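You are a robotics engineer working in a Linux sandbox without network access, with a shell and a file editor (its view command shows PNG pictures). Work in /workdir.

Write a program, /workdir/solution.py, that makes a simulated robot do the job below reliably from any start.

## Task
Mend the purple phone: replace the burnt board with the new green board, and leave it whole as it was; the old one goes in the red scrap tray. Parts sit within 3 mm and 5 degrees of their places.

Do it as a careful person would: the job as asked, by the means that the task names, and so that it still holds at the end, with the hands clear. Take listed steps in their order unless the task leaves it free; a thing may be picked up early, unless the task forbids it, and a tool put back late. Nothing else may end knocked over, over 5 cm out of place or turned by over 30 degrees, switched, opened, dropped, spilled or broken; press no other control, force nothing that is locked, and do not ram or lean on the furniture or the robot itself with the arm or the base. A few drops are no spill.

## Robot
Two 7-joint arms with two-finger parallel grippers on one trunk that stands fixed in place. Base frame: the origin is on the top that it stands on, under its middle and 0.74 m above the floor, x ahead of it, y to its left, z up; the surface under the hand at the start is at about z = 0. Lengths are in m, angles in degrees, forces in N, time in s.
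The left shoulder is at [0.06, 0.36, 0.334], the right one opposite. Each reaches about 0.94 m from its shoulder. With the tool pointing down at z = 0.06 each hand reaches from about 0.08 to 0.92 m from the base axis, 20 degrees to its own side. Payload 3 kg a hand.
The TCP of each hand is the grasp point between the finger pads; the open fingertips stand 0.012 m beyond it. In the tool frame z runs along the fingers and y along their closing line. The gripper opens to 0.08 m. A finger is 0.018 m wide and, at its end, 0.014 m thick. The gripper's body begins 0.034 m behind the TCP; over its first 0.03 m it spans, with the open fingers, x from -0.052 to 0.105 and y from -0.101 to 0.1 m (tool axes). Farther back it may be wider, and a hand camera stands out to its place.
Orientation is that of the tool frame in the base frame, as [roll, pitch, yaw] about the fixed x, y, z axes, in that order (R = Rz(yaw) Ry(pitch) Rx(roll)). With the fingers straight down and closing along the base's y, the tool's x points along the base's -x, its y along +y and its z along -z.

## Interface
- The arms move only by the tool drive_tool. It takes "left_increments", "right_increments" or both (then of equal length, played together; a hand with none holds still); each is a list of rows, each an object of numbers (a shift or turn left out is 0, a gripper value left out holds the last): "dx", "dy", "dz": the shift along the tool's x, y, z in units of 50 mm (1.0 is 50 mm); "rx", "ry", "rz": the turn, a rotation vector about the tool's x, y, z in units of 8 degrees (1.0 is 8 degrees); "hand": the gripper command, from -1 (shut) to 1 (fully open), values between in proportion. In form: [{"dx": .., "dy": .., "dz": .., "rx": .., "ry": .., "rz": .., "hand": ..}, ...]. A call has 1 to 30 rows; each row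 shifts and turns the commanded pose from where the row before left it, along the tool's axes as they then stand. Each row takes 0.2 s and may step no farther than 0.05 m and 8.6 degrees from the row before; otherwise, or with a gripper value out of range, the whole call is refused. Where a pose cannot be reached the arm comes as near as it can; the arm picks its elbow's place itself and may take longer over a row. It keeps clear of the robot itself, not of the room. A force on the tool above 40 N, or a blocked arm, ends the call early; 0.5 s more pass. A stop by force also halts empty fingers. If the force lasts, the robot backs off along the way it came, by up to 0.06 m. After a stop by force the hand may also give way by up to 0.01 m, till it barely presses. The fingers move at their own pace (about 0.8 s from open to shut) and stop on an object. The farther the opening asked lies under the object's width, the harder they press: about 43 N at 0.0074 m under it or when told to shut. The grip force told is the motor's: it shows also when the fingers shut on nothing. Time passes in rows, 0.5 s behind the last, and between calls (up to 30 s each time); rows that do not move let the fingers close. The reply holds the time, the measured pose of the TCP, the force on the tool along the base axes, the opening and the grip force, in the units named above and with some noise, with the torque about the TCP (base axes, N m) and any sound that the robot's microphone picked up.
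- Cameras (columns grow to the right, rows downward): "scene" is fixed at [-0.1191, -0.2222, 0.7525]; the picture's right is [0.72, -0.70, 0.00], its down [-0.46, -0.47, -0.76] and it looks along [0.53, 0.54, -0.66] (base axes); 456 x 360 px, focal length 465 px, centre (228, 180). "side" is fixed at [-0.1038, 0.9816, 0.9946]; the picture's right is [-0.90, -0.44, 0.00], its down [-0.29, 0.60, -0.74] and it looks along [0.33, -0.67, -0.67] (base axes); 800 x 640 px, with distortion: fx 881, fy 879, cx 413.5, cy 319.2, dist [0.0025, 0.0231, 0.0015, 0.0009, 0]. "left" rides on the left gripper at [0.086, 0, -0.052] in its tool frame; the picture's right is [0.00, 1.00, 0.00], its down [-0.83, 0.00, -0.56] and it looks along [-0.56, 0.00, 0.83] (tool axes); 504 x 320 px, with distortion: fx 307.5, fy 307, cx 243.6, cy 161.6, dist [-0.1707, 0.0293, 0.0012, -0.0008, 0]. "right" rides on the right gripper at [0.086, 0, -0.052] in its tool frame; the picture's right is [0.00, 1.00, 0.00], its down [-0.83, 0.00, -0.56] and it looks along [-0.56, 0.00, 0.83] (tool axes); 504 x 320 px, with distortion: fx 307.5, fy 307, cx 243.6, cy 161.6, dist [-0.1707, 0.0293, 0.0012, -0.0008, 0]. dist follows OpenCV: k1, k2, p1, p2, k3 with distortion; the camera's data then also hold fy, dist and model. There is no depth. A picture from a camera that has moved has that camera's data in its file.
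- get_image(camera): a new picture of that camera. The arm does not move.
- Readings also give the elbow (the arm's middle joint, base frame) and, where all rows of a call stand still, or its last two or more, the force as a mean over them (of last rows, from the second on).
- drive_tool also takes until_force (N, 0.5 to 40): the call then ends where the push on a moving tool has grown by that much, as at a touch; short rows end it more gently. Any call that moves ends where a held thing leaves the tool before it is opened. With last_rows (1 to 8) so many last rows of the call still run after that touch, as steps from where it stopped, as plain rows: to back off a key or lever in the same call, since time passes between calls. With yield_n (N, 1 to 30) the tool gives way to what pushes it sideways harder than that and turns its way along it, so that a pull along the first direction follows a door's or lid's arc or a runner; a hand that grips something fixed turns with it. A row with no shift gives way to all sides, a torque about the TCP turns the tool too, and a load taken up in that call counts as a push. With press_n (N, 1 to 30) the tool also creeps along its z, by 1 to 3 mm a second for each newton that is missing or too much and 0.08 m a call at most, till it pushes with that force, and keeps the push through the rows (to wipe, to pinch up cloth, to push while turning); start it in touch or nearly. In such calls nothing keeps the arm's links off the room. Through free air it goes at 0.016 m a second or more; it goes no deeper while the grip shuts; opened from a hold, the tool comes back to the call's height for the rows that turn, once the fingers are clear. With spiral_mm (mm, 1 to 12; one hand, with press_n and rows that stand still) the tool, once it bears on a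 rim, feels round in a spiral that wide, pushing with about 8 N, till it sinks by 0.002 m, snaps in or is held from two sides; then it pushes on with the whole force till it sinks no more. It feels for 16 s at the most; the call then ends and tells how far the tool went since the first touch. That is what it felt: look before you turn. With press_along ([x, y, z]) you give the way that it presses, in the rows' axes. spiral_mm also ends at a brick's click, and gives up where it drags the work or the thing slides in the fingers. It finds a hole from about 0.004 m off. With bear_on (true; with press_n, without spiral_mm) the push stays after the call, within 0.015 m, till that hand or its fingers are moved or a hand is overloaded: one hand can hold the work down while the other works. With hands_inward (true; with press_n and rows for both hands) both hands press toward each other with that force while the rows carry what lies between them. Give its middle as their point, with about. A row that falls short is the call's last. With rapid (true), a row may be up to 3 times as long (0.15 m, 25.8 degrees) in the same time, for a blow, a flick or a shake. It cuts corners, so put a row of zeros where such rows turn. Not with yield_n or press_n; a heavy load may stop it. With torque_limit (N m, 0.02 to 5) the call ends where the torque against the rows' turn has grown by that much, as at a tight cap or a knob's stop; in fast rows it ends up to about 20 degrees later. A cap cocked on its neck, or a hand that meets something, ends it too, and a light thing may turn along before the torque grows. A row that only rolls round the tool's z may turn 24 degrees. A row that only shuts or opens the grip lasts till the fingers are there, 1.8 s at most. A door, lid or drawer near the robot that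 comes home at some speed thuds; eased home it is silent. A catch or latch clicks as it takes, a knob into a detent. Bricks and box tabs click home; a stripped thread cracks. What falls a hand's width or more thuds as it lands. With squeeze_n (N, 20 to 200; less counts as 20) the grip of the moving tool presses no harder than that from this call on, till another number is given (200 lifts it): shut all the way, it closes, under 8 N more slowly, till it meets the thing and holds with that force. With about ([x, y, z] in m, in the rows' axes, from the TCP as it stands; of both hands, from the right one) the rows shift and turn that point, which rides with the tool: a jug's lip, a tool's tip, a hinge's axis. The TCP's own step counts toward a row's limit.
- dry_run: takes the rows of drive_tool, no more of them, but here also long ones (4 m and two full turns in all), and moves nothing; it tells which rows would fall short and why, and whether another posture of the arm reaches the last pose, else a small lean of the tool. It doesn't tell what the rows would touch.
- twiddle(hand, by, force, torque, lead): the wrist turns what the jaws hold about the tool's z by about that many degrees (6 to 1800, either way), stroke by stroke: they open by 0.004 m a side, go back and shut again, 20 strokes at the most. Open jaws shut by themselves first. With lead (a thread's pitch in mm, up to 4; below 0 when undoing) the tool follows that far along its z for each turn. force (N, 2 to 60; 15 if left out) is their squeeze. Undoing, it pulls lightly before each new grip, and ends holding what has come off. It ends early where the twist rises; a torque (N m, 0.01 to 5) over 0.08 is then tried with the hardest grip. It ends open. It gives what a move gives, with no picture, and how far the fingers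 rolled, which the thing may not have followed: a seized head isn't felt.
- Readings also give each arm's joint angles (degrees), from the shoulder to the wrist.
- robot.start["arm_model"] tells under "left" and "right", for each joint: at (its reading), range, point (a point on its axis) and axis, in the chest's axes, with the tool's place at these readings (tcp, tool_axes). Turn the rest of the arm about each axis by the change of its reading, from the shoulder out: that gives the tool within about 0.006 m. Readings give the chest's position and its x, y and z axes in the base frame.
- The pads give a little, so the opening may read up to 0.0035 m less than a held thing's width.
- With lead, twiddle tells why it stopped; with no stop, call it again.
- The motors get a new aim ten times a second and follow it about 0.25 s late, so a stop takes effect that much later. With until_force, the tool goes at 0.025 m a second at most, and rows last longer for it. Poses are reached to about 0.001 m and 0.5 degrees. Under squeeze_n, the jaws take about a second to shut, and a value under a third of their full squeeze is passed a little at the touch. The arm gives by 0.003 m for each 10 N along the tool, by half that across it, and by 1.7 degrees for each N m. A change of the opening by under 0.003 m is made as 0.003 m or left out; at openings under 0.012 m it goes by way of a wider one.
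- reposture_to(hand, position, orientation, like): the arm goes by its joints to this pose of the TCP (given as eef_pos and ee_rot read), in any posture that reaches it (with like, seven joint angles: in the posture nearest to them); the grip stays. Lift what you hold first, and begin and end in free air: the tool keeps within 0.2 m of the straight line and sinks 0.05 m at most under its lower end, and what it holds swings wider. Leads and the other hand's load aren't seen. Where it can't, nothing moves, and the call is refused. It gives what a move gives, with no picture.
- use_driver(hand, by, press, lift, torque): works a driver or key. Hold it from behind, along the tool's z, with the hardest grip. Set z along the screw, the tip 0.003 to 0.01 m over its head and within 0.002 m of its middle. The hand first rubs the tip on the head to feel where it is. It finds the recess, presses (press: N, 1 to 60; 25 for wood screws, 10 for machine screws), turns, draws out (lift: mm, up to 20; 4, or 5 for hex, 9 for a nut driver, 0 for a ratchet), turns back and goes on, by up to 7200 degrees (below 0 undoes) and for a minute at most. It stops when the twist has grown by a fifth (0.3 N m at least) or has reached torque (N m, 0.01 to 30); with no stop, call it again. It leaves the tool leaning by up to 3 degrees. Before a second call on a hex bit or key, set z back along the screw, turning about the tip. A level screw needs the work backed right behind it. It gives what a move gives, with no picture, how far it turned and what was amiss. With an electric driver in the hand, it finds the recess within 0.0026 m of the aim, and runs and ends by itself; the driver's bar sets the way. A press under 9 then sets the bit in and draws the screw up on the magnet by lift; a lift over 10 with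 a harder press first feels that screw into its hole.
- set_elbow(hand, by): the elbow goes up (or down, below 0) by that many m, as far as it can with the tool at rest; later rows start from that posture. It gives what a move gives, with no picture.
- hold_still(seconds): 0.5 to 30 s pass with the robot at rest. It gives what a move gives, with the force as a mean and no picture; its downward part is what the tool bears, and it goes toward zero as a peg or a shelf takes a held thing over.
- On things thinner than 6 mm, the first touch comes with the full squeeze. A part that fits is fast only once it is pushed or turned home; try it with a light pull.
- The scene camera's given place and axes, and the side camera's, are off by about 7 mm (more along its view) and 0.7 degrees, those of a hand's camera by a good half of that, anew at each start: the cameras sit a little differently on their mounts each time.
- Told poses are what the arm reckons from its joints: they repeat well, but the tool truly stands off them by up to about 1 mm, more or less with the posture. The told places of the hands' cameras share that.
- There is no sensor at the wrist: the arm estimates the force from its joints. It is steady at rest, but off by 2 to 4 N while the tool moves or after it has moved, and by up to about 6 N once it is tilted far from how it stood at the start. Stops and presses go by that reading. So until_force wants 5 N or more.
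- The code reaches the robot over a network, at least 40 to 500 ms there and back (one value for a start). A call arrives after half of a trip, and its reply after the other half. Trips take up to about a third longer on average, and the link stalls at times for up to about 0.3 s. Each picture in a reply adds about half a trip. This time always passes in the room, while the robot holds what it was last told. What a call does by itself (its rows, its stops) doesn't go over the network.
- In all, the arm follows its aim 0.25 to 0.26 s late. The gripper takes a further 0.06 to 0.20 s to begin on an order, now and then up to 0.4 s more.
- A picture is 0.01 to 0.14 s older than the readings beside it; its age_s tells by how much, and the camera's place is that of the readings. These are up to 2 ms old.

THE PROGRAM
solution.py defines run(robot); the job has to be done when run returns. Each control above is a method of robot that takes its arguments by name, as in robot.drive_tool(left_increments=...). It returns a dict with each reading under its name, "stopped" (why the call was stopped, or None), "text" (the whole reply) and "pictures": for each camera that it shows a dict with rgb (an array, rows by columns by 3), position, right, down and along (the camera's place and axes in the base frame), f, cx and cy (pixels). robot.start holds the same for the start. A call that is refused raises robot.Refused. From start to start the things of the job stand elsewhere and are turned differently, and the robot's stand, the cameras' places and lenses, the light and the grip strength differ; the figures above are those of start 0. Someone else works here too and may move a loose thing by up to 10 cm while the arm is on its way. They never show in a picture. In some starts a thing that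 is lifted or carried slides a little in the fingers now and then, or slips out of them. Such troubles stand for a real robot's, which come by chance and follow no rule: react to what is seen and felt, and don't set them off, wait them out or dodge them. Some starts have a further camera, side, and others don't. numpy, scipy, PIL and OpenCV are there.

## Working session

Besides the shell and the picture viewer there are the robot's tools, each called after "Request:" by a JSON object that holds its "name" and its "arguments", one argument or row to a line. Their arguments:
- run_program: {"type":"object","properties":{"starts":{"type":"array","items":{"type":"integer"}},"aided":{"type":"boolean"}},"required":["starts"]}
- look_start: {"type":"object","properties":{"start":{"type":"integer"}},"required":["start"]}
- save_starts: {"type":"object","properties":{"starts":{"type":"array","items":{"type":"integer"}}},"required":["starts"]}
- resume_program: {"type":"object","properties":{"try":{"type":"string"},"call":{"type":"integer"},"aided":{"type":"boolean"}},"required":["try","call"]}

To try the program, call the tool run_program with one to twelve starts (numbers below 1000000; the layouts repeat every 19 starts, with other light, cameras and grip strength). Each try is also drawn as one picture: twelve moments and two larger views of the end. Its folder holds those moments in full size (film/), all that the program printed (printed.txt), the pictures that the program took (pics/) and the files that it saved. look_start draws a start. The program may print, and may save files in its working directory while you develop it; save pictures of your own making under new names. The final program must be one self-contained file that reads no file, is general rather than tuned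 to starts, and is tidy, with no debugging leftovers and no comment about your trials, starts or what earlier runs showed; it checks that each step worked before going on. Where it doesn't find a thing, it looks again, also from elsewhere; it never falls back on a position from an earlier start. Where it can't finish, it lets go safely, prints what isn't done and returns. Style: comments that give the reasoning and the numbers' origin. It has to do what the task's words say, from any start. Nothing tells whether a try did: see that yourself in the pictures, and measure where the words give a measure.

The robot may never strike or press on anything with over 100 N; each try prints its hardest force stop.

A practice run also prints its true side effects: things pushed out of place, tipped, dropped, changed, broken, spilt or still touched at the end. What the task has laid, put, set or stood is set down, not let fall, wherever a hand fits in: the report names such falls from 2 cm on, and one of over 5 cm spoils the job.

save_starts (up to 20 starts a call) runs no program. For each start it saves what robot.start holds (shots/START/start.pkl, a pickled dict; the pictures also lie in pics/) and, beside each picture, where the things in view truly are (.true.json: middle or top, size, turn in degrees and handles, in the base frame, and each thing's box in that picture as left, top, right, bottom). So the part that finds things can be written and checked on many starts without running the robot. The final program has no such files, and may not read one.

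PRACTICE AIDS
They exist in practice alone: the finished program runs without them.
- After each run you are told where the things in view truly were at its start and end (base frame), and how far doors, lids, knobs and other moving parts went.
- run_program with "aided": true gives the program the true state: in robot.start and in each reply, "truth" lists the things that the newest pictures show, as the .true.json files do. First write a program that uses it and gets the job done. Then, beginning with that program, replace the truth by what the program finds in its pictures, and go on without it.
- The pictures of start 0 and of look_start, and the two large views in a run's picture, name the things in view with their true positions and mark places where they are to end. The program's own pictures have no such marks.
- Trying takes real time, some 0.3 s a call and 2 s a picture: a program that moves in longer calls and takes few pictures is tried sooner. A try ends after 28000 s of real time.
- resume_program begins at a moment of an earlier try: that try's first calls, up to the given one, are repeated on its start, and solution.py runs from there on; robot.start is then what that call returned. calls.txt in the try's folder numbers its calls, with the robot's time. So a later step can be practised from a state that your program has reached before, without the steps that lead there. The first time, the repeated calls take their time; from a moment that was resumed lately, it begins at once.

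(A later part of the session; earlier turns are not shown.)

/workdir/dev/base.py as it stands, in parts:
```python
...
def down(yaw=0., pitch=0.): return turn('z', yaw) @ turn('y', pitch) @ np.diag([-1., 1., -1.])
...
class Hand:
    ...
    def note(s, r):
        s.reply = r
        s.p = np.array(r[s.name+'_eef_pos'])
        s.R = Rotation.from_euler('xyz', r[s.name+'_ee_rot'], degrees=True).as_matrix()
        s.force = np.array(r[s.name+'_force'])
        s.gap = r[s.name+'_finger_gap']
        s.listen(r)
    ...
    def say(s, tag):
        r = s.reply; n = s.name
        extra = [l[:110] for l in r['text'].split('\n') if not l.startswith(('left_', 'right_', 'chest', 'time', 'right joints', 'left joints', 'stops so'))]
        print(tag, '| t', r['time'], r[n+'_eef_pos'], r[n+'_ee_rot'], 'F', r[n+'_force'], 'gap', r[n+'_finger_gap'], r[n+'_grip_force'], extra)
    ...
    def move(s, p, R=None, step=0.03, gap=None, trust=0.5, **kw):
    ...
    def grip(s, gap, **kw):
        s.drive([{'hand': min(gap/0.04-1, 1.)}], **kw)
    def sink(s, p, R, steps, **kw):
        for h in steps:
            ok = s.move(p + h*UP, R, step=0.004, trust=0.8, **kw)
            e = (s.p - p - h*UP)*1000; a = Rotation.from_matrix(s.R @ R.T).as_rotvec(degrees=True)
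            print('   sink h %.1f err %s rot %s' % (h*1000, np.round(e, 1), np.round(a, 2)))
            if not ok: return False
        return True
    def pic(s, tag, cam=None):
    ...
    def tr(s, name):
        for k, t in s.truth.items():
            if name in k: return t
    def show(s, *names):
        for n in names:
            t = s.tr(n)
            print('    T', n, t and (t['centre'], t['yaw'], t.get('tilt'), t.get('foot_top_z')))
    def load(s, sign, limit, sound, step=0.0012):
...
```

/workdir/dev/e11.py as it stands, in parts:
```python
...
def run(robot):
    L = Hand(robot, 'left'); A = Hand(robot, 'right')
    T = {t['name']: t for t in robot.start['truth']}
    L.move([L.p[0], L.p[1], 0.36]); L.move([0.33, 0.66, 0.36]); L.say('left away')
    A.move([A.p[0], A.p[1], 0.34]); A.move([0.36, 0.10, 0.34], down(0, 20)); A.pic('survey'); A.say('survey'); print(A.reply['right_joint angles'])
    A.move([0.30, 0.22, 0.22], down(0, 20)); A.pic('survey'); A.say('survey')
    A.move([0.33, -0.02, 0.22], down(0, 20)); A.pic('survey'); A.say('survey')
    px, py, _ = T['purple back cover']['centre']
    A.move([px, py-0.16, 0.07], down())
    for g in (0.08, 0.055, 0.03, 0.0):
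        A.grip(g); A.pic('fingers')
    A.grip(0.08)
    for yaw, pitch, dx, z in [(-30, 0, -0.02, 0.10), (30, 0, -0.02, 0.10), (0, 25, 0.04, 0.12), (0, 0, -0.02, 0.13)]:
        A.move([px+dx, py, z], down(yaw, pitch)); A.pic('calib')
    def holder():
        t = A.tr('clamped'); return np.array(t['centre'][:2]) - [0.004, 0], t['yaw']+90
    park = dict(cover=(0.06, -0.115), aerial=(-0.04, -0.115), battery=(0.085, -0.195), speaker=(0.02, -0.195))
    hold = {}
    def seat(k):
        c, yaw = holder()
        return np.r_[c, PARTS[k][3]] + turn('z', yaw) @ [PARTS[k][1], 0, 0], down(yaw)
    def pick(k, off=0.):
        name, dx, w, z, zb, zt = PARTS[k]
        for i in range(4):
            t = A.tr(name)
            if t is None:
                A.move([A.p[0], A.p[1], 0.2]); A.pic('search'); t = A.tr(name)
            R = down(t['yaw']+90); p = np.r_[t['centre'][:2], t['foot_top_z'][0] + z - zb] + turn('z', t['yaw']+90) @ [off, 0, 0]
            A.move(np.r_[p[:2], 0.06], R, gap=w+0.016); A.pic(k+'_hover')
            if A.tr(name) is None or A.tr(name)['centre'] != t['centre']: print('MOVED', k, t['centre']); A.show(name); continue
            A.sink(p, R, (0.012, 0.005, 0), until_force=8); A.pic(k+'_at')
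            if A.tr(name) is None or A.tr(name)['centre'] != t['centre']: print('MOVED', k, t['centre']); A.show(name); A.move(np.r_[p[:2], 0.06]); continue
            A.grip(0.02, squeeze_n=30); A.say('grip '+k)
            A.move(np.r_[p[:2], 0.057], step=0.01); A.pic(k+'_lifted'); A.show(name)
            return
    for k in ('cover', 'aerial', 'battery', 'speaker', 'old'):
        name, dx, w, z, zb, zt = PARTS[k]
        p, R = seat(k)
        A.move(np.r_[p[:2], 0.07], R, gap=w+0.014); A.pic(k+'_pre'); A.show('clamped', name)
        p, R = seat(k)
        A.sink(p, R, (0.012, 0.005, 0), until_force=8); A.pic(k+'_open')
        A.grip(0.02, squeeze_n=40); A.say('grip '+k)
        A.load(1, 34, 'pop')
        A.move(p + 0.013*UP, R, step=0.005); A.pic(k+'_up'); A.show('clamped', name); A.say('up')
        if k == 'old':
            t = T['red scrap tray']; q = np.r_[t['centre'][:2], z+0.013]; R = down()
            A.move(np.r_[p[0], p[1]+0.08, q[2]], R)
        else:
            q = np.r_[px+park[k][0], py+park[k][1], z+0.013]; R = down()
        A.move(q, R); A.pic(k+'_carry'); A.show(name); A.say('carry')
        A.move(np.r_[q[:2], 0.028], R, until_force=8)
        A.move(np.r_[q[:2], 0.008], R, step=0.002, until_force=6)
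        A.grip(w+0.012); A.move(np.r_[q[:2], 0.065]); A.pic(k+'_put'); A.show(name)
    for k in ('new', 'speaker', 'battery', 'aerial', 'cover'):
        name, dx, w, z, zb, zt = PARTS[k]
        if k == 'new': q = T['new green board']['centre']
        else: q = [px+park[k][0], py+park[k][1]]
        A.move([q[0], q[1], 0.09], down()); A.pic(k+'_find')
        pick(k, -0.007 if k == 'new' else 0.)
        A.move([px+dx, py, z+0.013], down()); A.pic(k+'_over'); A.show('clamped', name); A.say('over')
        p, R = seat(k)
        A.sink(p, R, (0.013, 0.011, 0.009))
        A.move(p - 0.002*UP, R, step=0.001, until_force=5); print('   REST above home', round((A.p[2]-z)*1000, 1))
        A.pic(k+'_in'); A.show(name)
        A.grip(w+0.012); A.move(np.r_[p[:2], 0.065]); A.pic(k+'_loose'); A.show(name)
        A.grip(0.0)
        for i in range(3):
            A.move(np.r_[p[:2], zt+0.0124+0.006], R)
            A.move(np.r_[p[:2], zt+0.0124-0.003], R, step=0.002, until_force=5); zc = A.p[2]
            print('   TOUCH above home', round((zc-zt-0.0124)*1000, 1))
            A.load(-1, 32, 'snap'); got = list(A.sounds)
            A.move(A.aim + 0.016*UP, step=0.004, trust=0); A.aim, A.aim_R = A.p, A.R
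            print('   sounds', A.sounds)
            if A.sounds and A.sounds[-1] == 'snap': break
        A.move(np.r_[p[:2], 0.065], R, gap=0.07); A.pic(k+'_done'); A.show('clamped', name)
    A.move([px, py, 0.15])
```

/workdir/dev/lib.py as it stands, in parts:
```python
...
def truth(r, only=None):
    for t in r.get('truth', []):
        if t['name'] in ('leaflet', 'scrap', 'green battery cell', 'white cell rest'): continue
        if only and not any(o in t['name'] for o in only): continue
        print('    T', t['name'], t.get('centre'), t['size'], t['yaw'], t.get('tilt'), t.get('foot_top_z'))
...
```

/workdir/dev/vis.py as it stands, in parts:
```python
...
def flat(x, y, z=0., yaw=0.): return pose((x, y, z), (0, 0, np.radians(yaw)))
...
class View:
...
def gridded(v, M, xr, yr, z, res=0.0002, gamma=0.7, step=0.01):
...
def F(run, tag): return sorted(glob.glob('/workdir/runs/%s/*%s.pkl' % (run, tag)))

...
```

View /workdir/tmp/m.png

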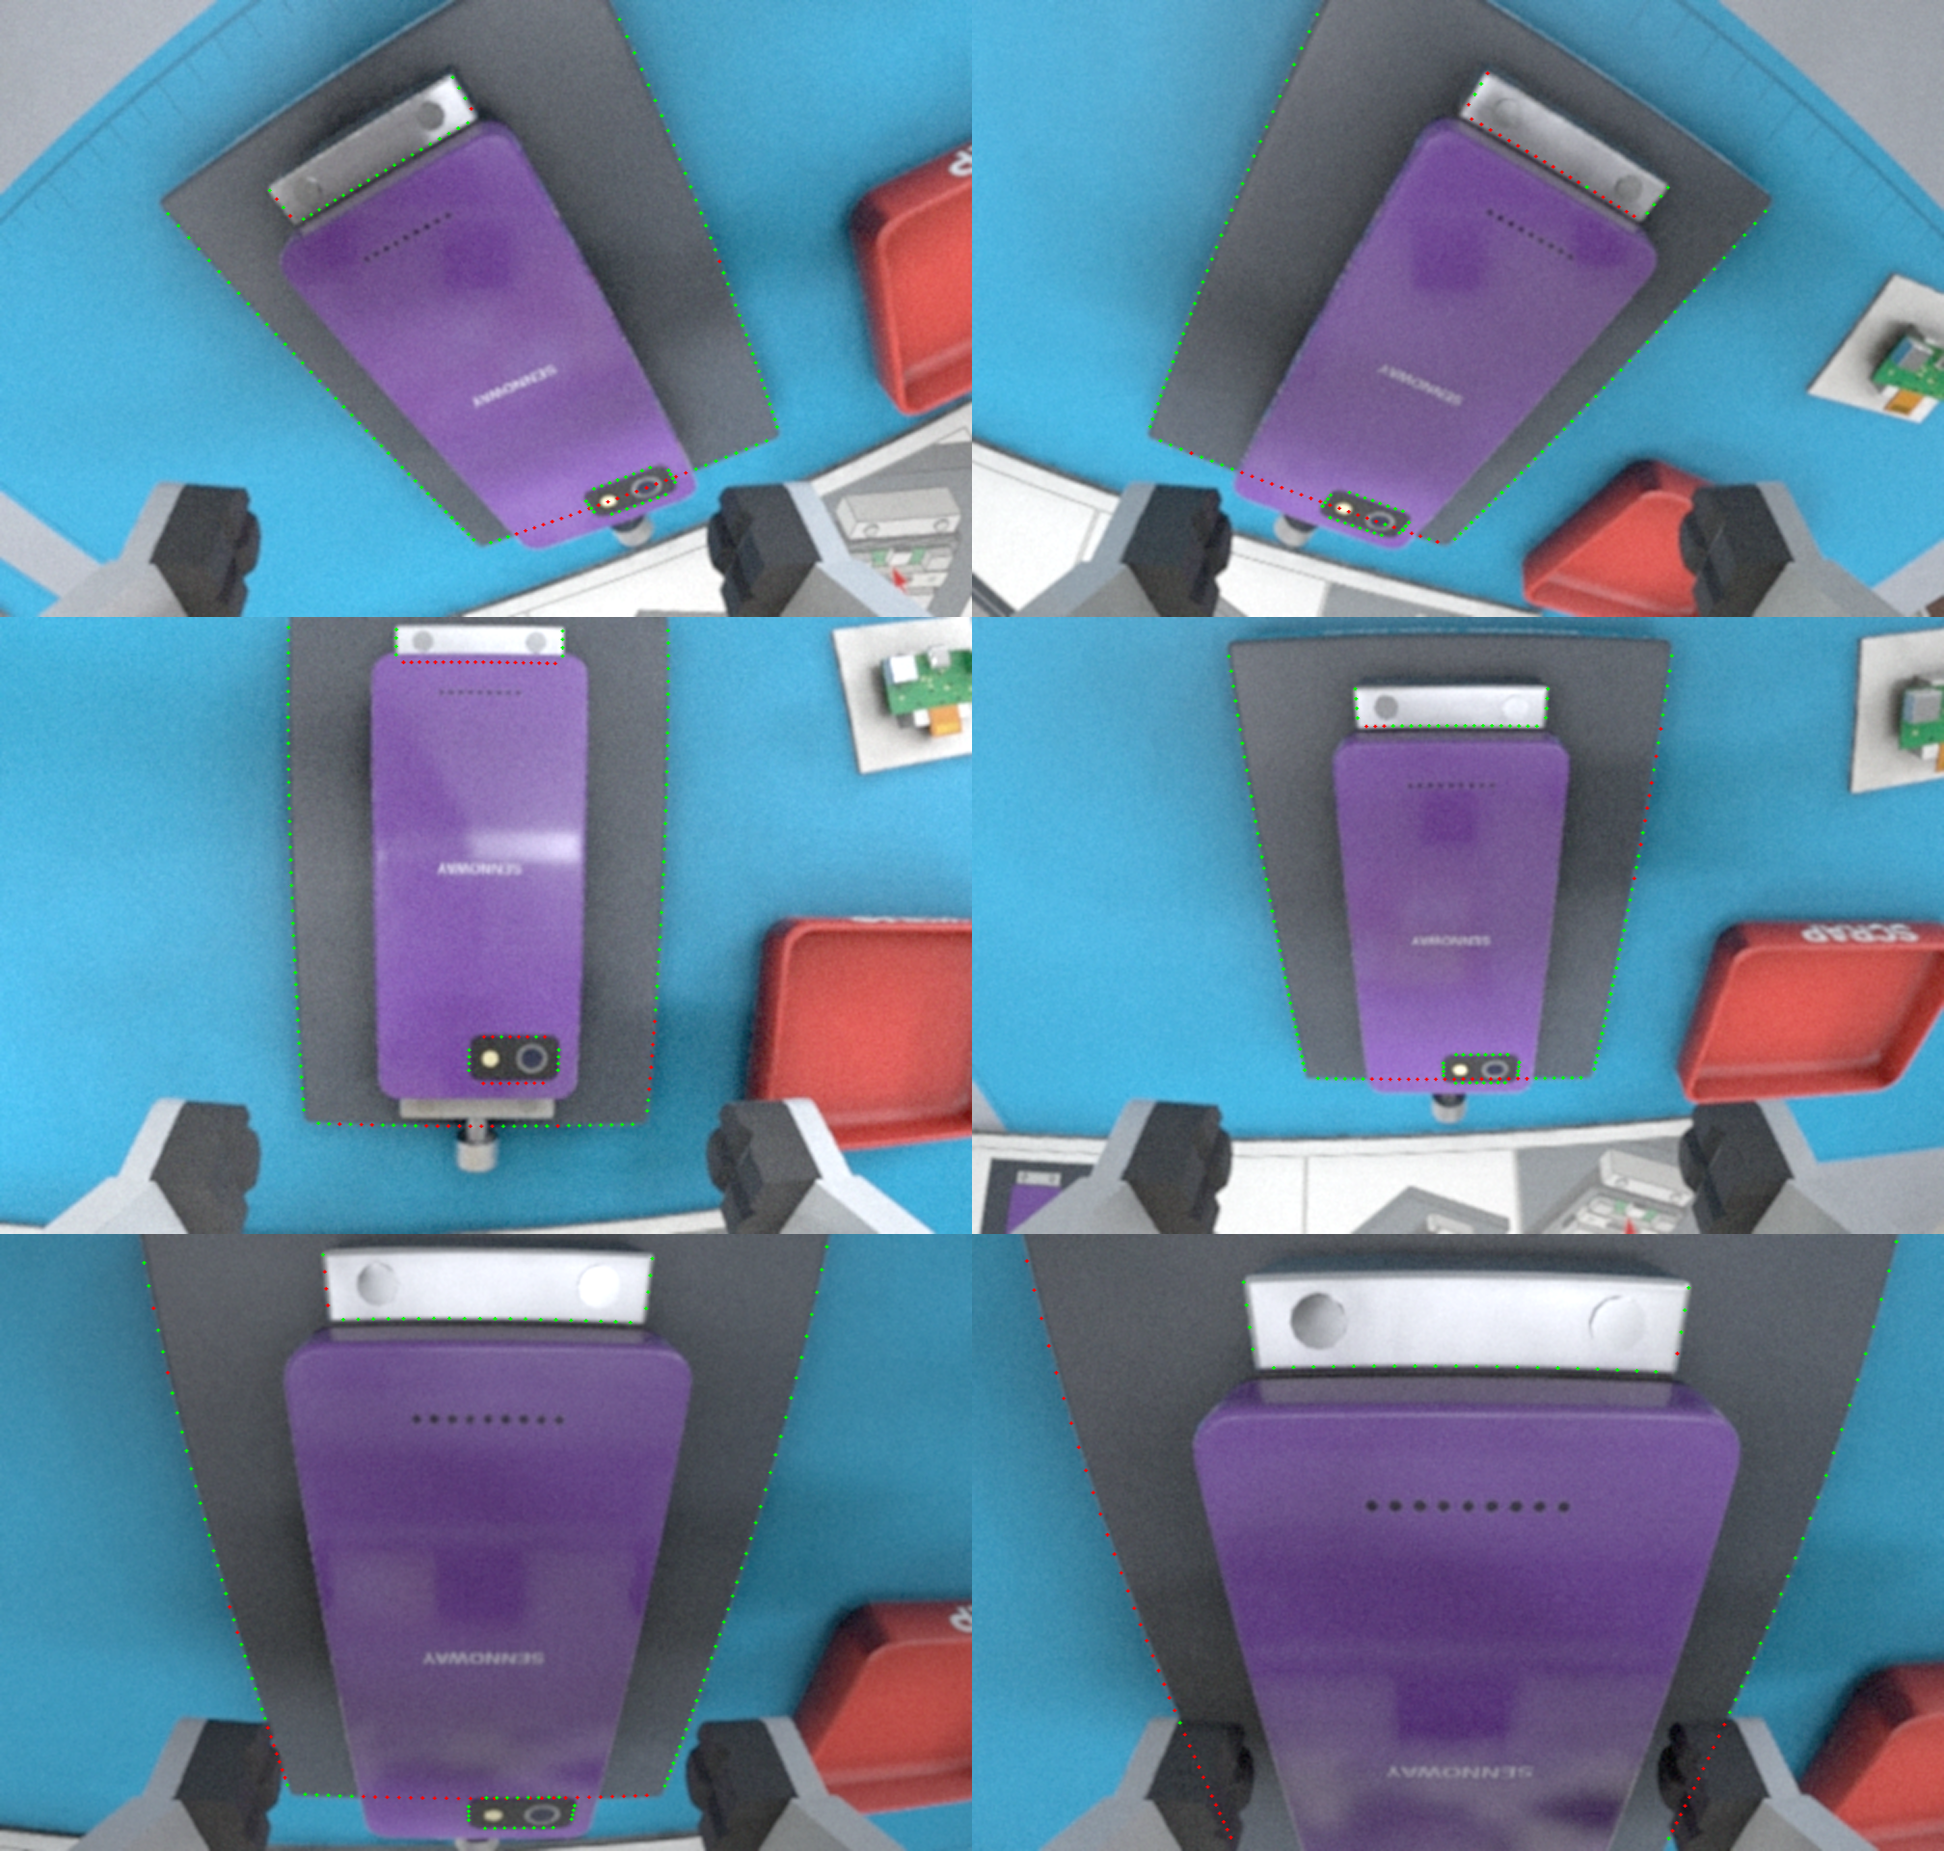

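```bash
cd /workdir; cat > dev/mounts.py <<'E'
import numpy as np
def m(t, r): return np.r_[np.array(t)/1000, np.radians(r)]
MOUNT = {'012_start1': m([-2.68, 0.15, 3.95], [-0.16, -0.1, -0.07]), '012_start16': m([-1., 0.02, 16.05], [0.07, 0.02, -0.11])}
HOME = {'012_start1': (0.325, 0.05), '012_start16': (0.275, 0.1), '007_start0': (0.325, 0.1)}
E
cat > tmp/a.py <<'E'
import sys; sys.path.insert(0,'dev')
from vis import *; from mounts import *
run='012_start16'; M=flat(*HOME[run])
def g(tag,xr,z): return gridded(View(F(run,tag)[0],MOUNT[run]),M,xr,(-0.035,0.035),z,0.0001,step=0.005)
a=[g('aerial_pre',(-0.08,-0.025),0.038),g('speaker_pre',(-0.08,-0.025),0.037)]
b=[g('battery_pre',(-0.08,-0.025),0.037),g('old_pre',(-0.08,-0.025),0.032)]
c=[g('battery_pre',(-0.025,0.03),0.038),g('cover_pre',(-0.08,-0.025),0.04)]
cv2.imwrite('tmp/m.png',np.vstack([np.hstack(a),np.hstack(b),np.hstack(c)]))
E
python3 tmp/a.py
```

```text
(no output)
```

View /workdir/tmp/m.png

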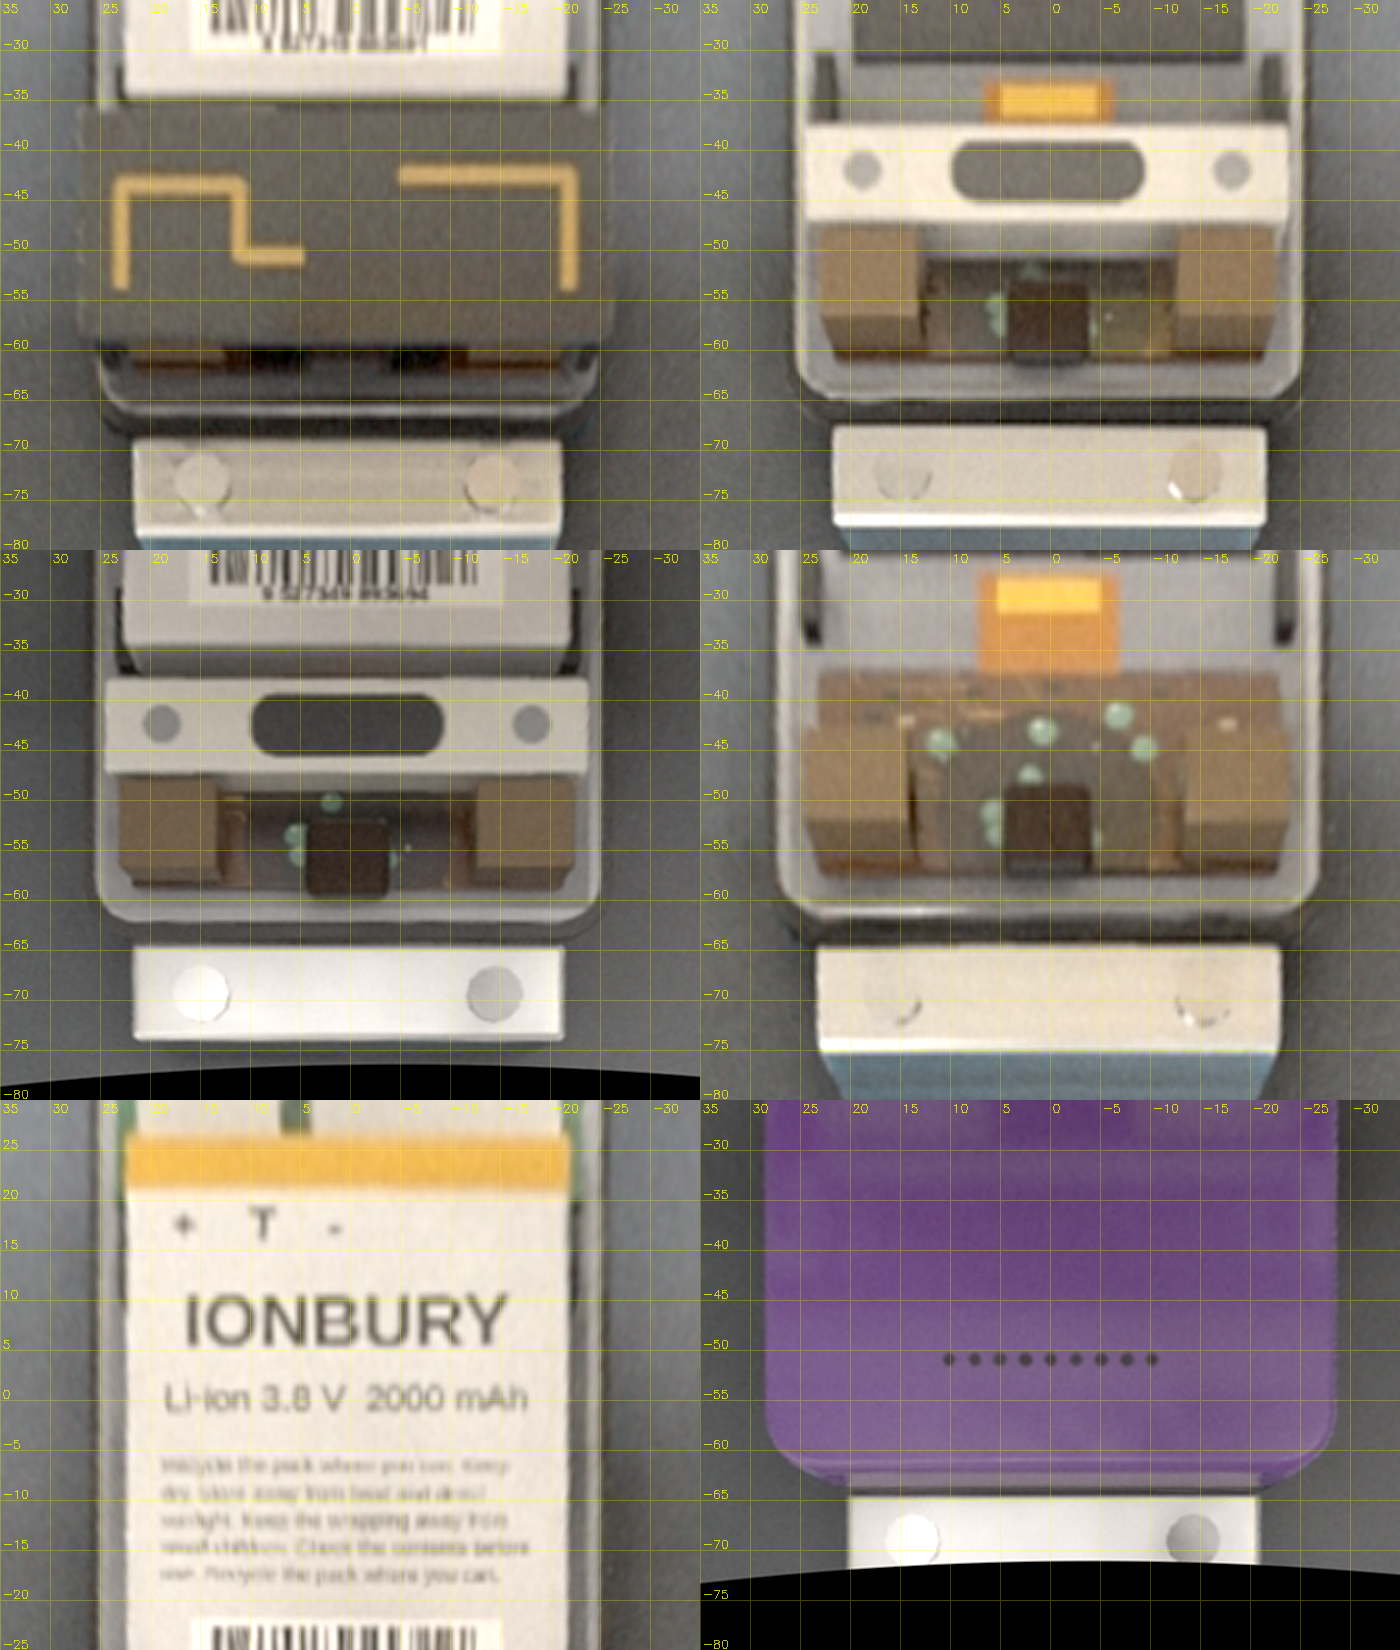

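```bash
cd /workdir; cat > tmp/a.py <<'E'
import sys; sys.path.insert(0,'dev')
from vis import *; from mounts import *
def g(run,tag,name,xr,z,res=0.0001,w=0.035,st=0.005):
    v=View(F(run,tag)[0],MOUNT[run]); t=[t for k,t in v.truth.items() if name in k][0]
    return gridded(v,flat(*t['centre'][:2],t['foot_top_z'][0],t['yaw']+90),xr,(-w,w),z,res,step=st)
r='012_start1'; s='012_start16'
a=[g(r,'new_hover','new green',(-0.025,0.025),0.0012),g(r,'new_hover','new green',(-0.025,0.025),0.0055)]
b=[g(r,'new_find','new green',(-0.025,0.025),0.0012),g(s,'old_put','burnt',(-0.025,0.025),0.0012)]
c=[g(s,'battery_put','silver',(-0.04,0.04),0.006,0.00014,0.049),g(s,'cover_put','purple',(-0.08,0.08),0.01,0.00028,0.098,0.01)]
c=[i[:570,:700] for i in c]
cv2.imwrite('tmp/m.png',np.vstack([np.hstack([i[:,:700] for i in k]) for k in (a,b,c)]))
E
python3 tmp/a.py
```

```text
(no output)
```

View /workdir/tmp/m.png

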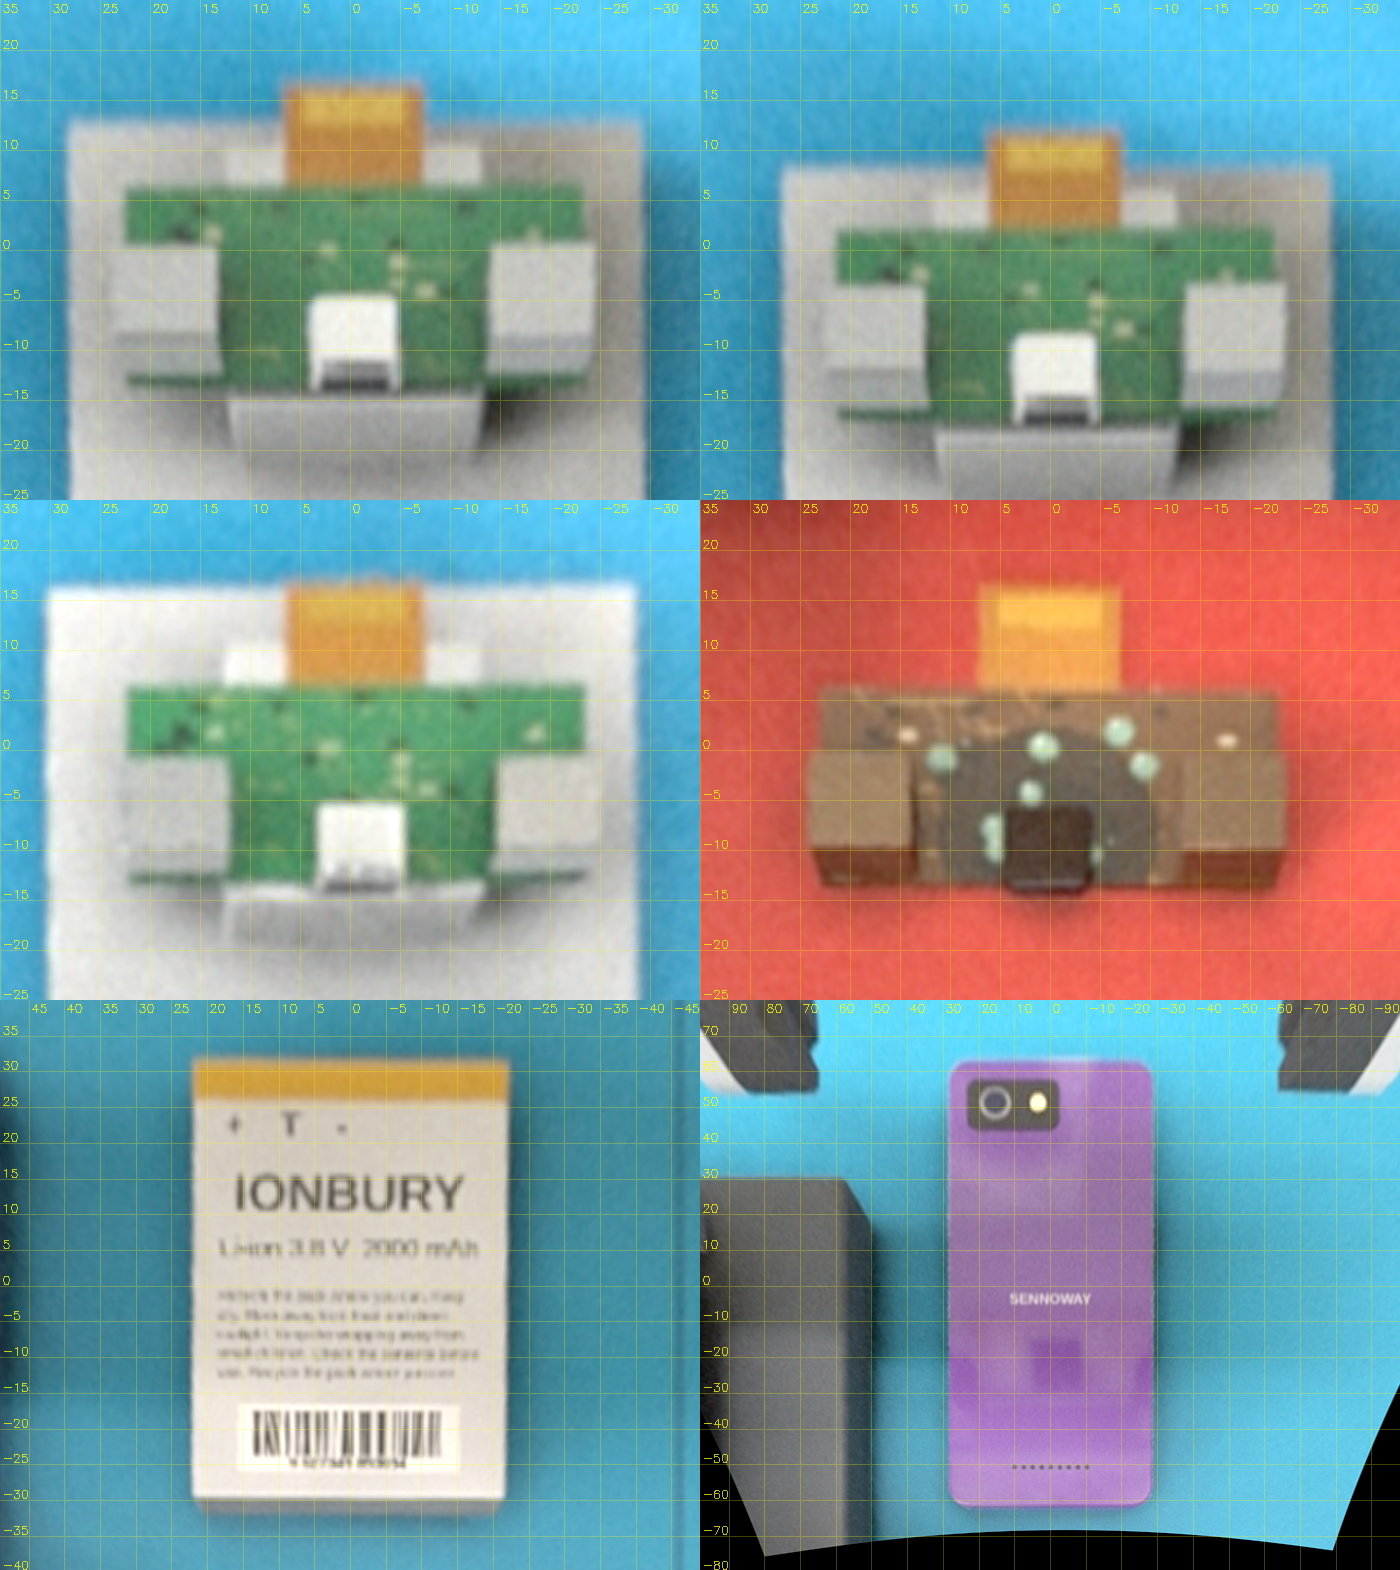

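```bash
cd /workdir; python3 - <<'E'
s=open('dev/e11.py').read()
s=s.replace("A.move([A.p[0], A.p[1], 0.34]); A.move([0.36, 0.10, 0.34], down(0, 20));",
"""A.move([A.p[0], A.p[1], 0.34]); A.move([0.38, A.p[1], 0.34])
    A.note(robot.reposture_to(hand='right', position=[0.36, 0.10, 0.33], orientation=[180, 0, 180], like=[50, 0, 10, 120, 0, 55, 65])); A.aim, A.aim_R = A.p, A.R
    A.move([0.36, 0.10, 0.32], down(0, 20));""")
s=s.replace("    for yaw, pitch, dx, z in [(-30, 0, -0.02, 0.10), (30, 0, -0.02, 0.10), (0, 25, 0.04, 0.12), (0, 0, -0.02, 0.13)]:\n        A.move([px+dx, py, z], down(yaw, pitch)); A.pic('calib')",
"    for yaw, pitch, dx, z, g in [(-30, 0, -0.03, 0.09, 0.08), (30, 0, -0.03, 0.09, 0.08), (0, 25, 0.03, 0.12, 0.08), (0, 0, -0.03, 0.13, 0.08)]:\n        A.move([px+dx, py, z], down(yaw, pitch), gap=g); A.pic('calib')")
s=s.replace("""        p, R = seat(k)
        A.sink(p, R, (0.012, 0.005, 0), until_force=8); A.pic(k+'_open')""","""        p, R = seat(k)
        if k == 'speaker': p = p + [-0.0025, 0, -0.0008]
        A.sink(p, R, (0.012, 0.005, 0), until_force=8); A.pic(k+'_open')""")
s=s.replace("A.grip(0.02, squeeze_n=30)","A.grip(0.02, squeeze_n=40)")
s=s.replace("pick(k, -0.007 if k == 'new' else 0.)","""sh = 0.004 if k == 'speaker' else 0.
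        for i in range(3):
            pick(k, -0.007 if k == 'new' else sh)
            A.move([px+dx+sh, py, z+0.013], down())
            if A.gap > w-0.004: break
            A.say('LOST'); A.move([A.p[0], A.p[1], 0.1], gap=0.08); A.pic(k+'_lost'); A.show(name)
        off = np.array([sh, 0, 0])""")
s=s.replace("A.move([px+dx, py, z+0.013], down()); A.pic(k+'_over')","A.pic(k+'_over')")
s=s.replace("""        p, R = seat(k)
        A.sink(p, R, (0.013, 0.011, 0.009))""","""        p, R = seat(k)
        t = A.tr(name)
        if t:
            e = np.array(t['centre'][:2]) + [-0.007*(k == 'new') + sh, 0] - A.p[:2]
            print('   INHAND', k, np.round(e*1000, 1), round((t['foot_top_z'][0]-A.p[2])*1000, 1), t['yaw'], t['tilt'])
            if abs(e[0]) > 0.0015: off[0] -= e[0]
        p = p + off
        A.sink(p, R, (0.013, 0.011, 0.009))""")
s=s.replace("""        A.grip(w+0.012); A.move(np.r_[p[:2], 0.065]); A.pic(k+'_loose')""","""        if A.p[2]-z < 0.0035:
            f0 = A.force.copy(); A.load(-1, 24, 'snap')
            for i in range(6):
                f = A.force - f0
                if f[2] < 3: break
                A.move(A.aim + np.r_[f[:2]*0.00012, (f[2]-1)*0.0003], trust=0, step=0.002); A.say('   unload')
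        A.grip(w+0.006); A.grip(w+0.012); print('   after opening', A.sounds); p = p - off; A.aim = A.p
        A.move(np.r_[A.p[:2], 0.065]); A.pic(k+'_loose')""")
s=s.replace("        A.grip(0.0)\n        for i in range(3):","        A.grip(0.0); held = A.sounds[-1:] == ['snap']\n        for i in range(3):")
s=s.replace("A.load(-1, 32, 'snap'); got","A.load(-1, 8 if held else 32, 'snap'); got")
s=s.replace("if A.sounds and A.sounds[-1] == 'snap': break","if A.sounds and A.sounds[-1] == 'snap' or held and not A.sounds: break\n            held = False")
open('dev/e13.py','w').write(s)
E
cat dev/base.py dev/e13.py > solution.py; python3 -m py_compile solution.py
```

```text
(no output)
```

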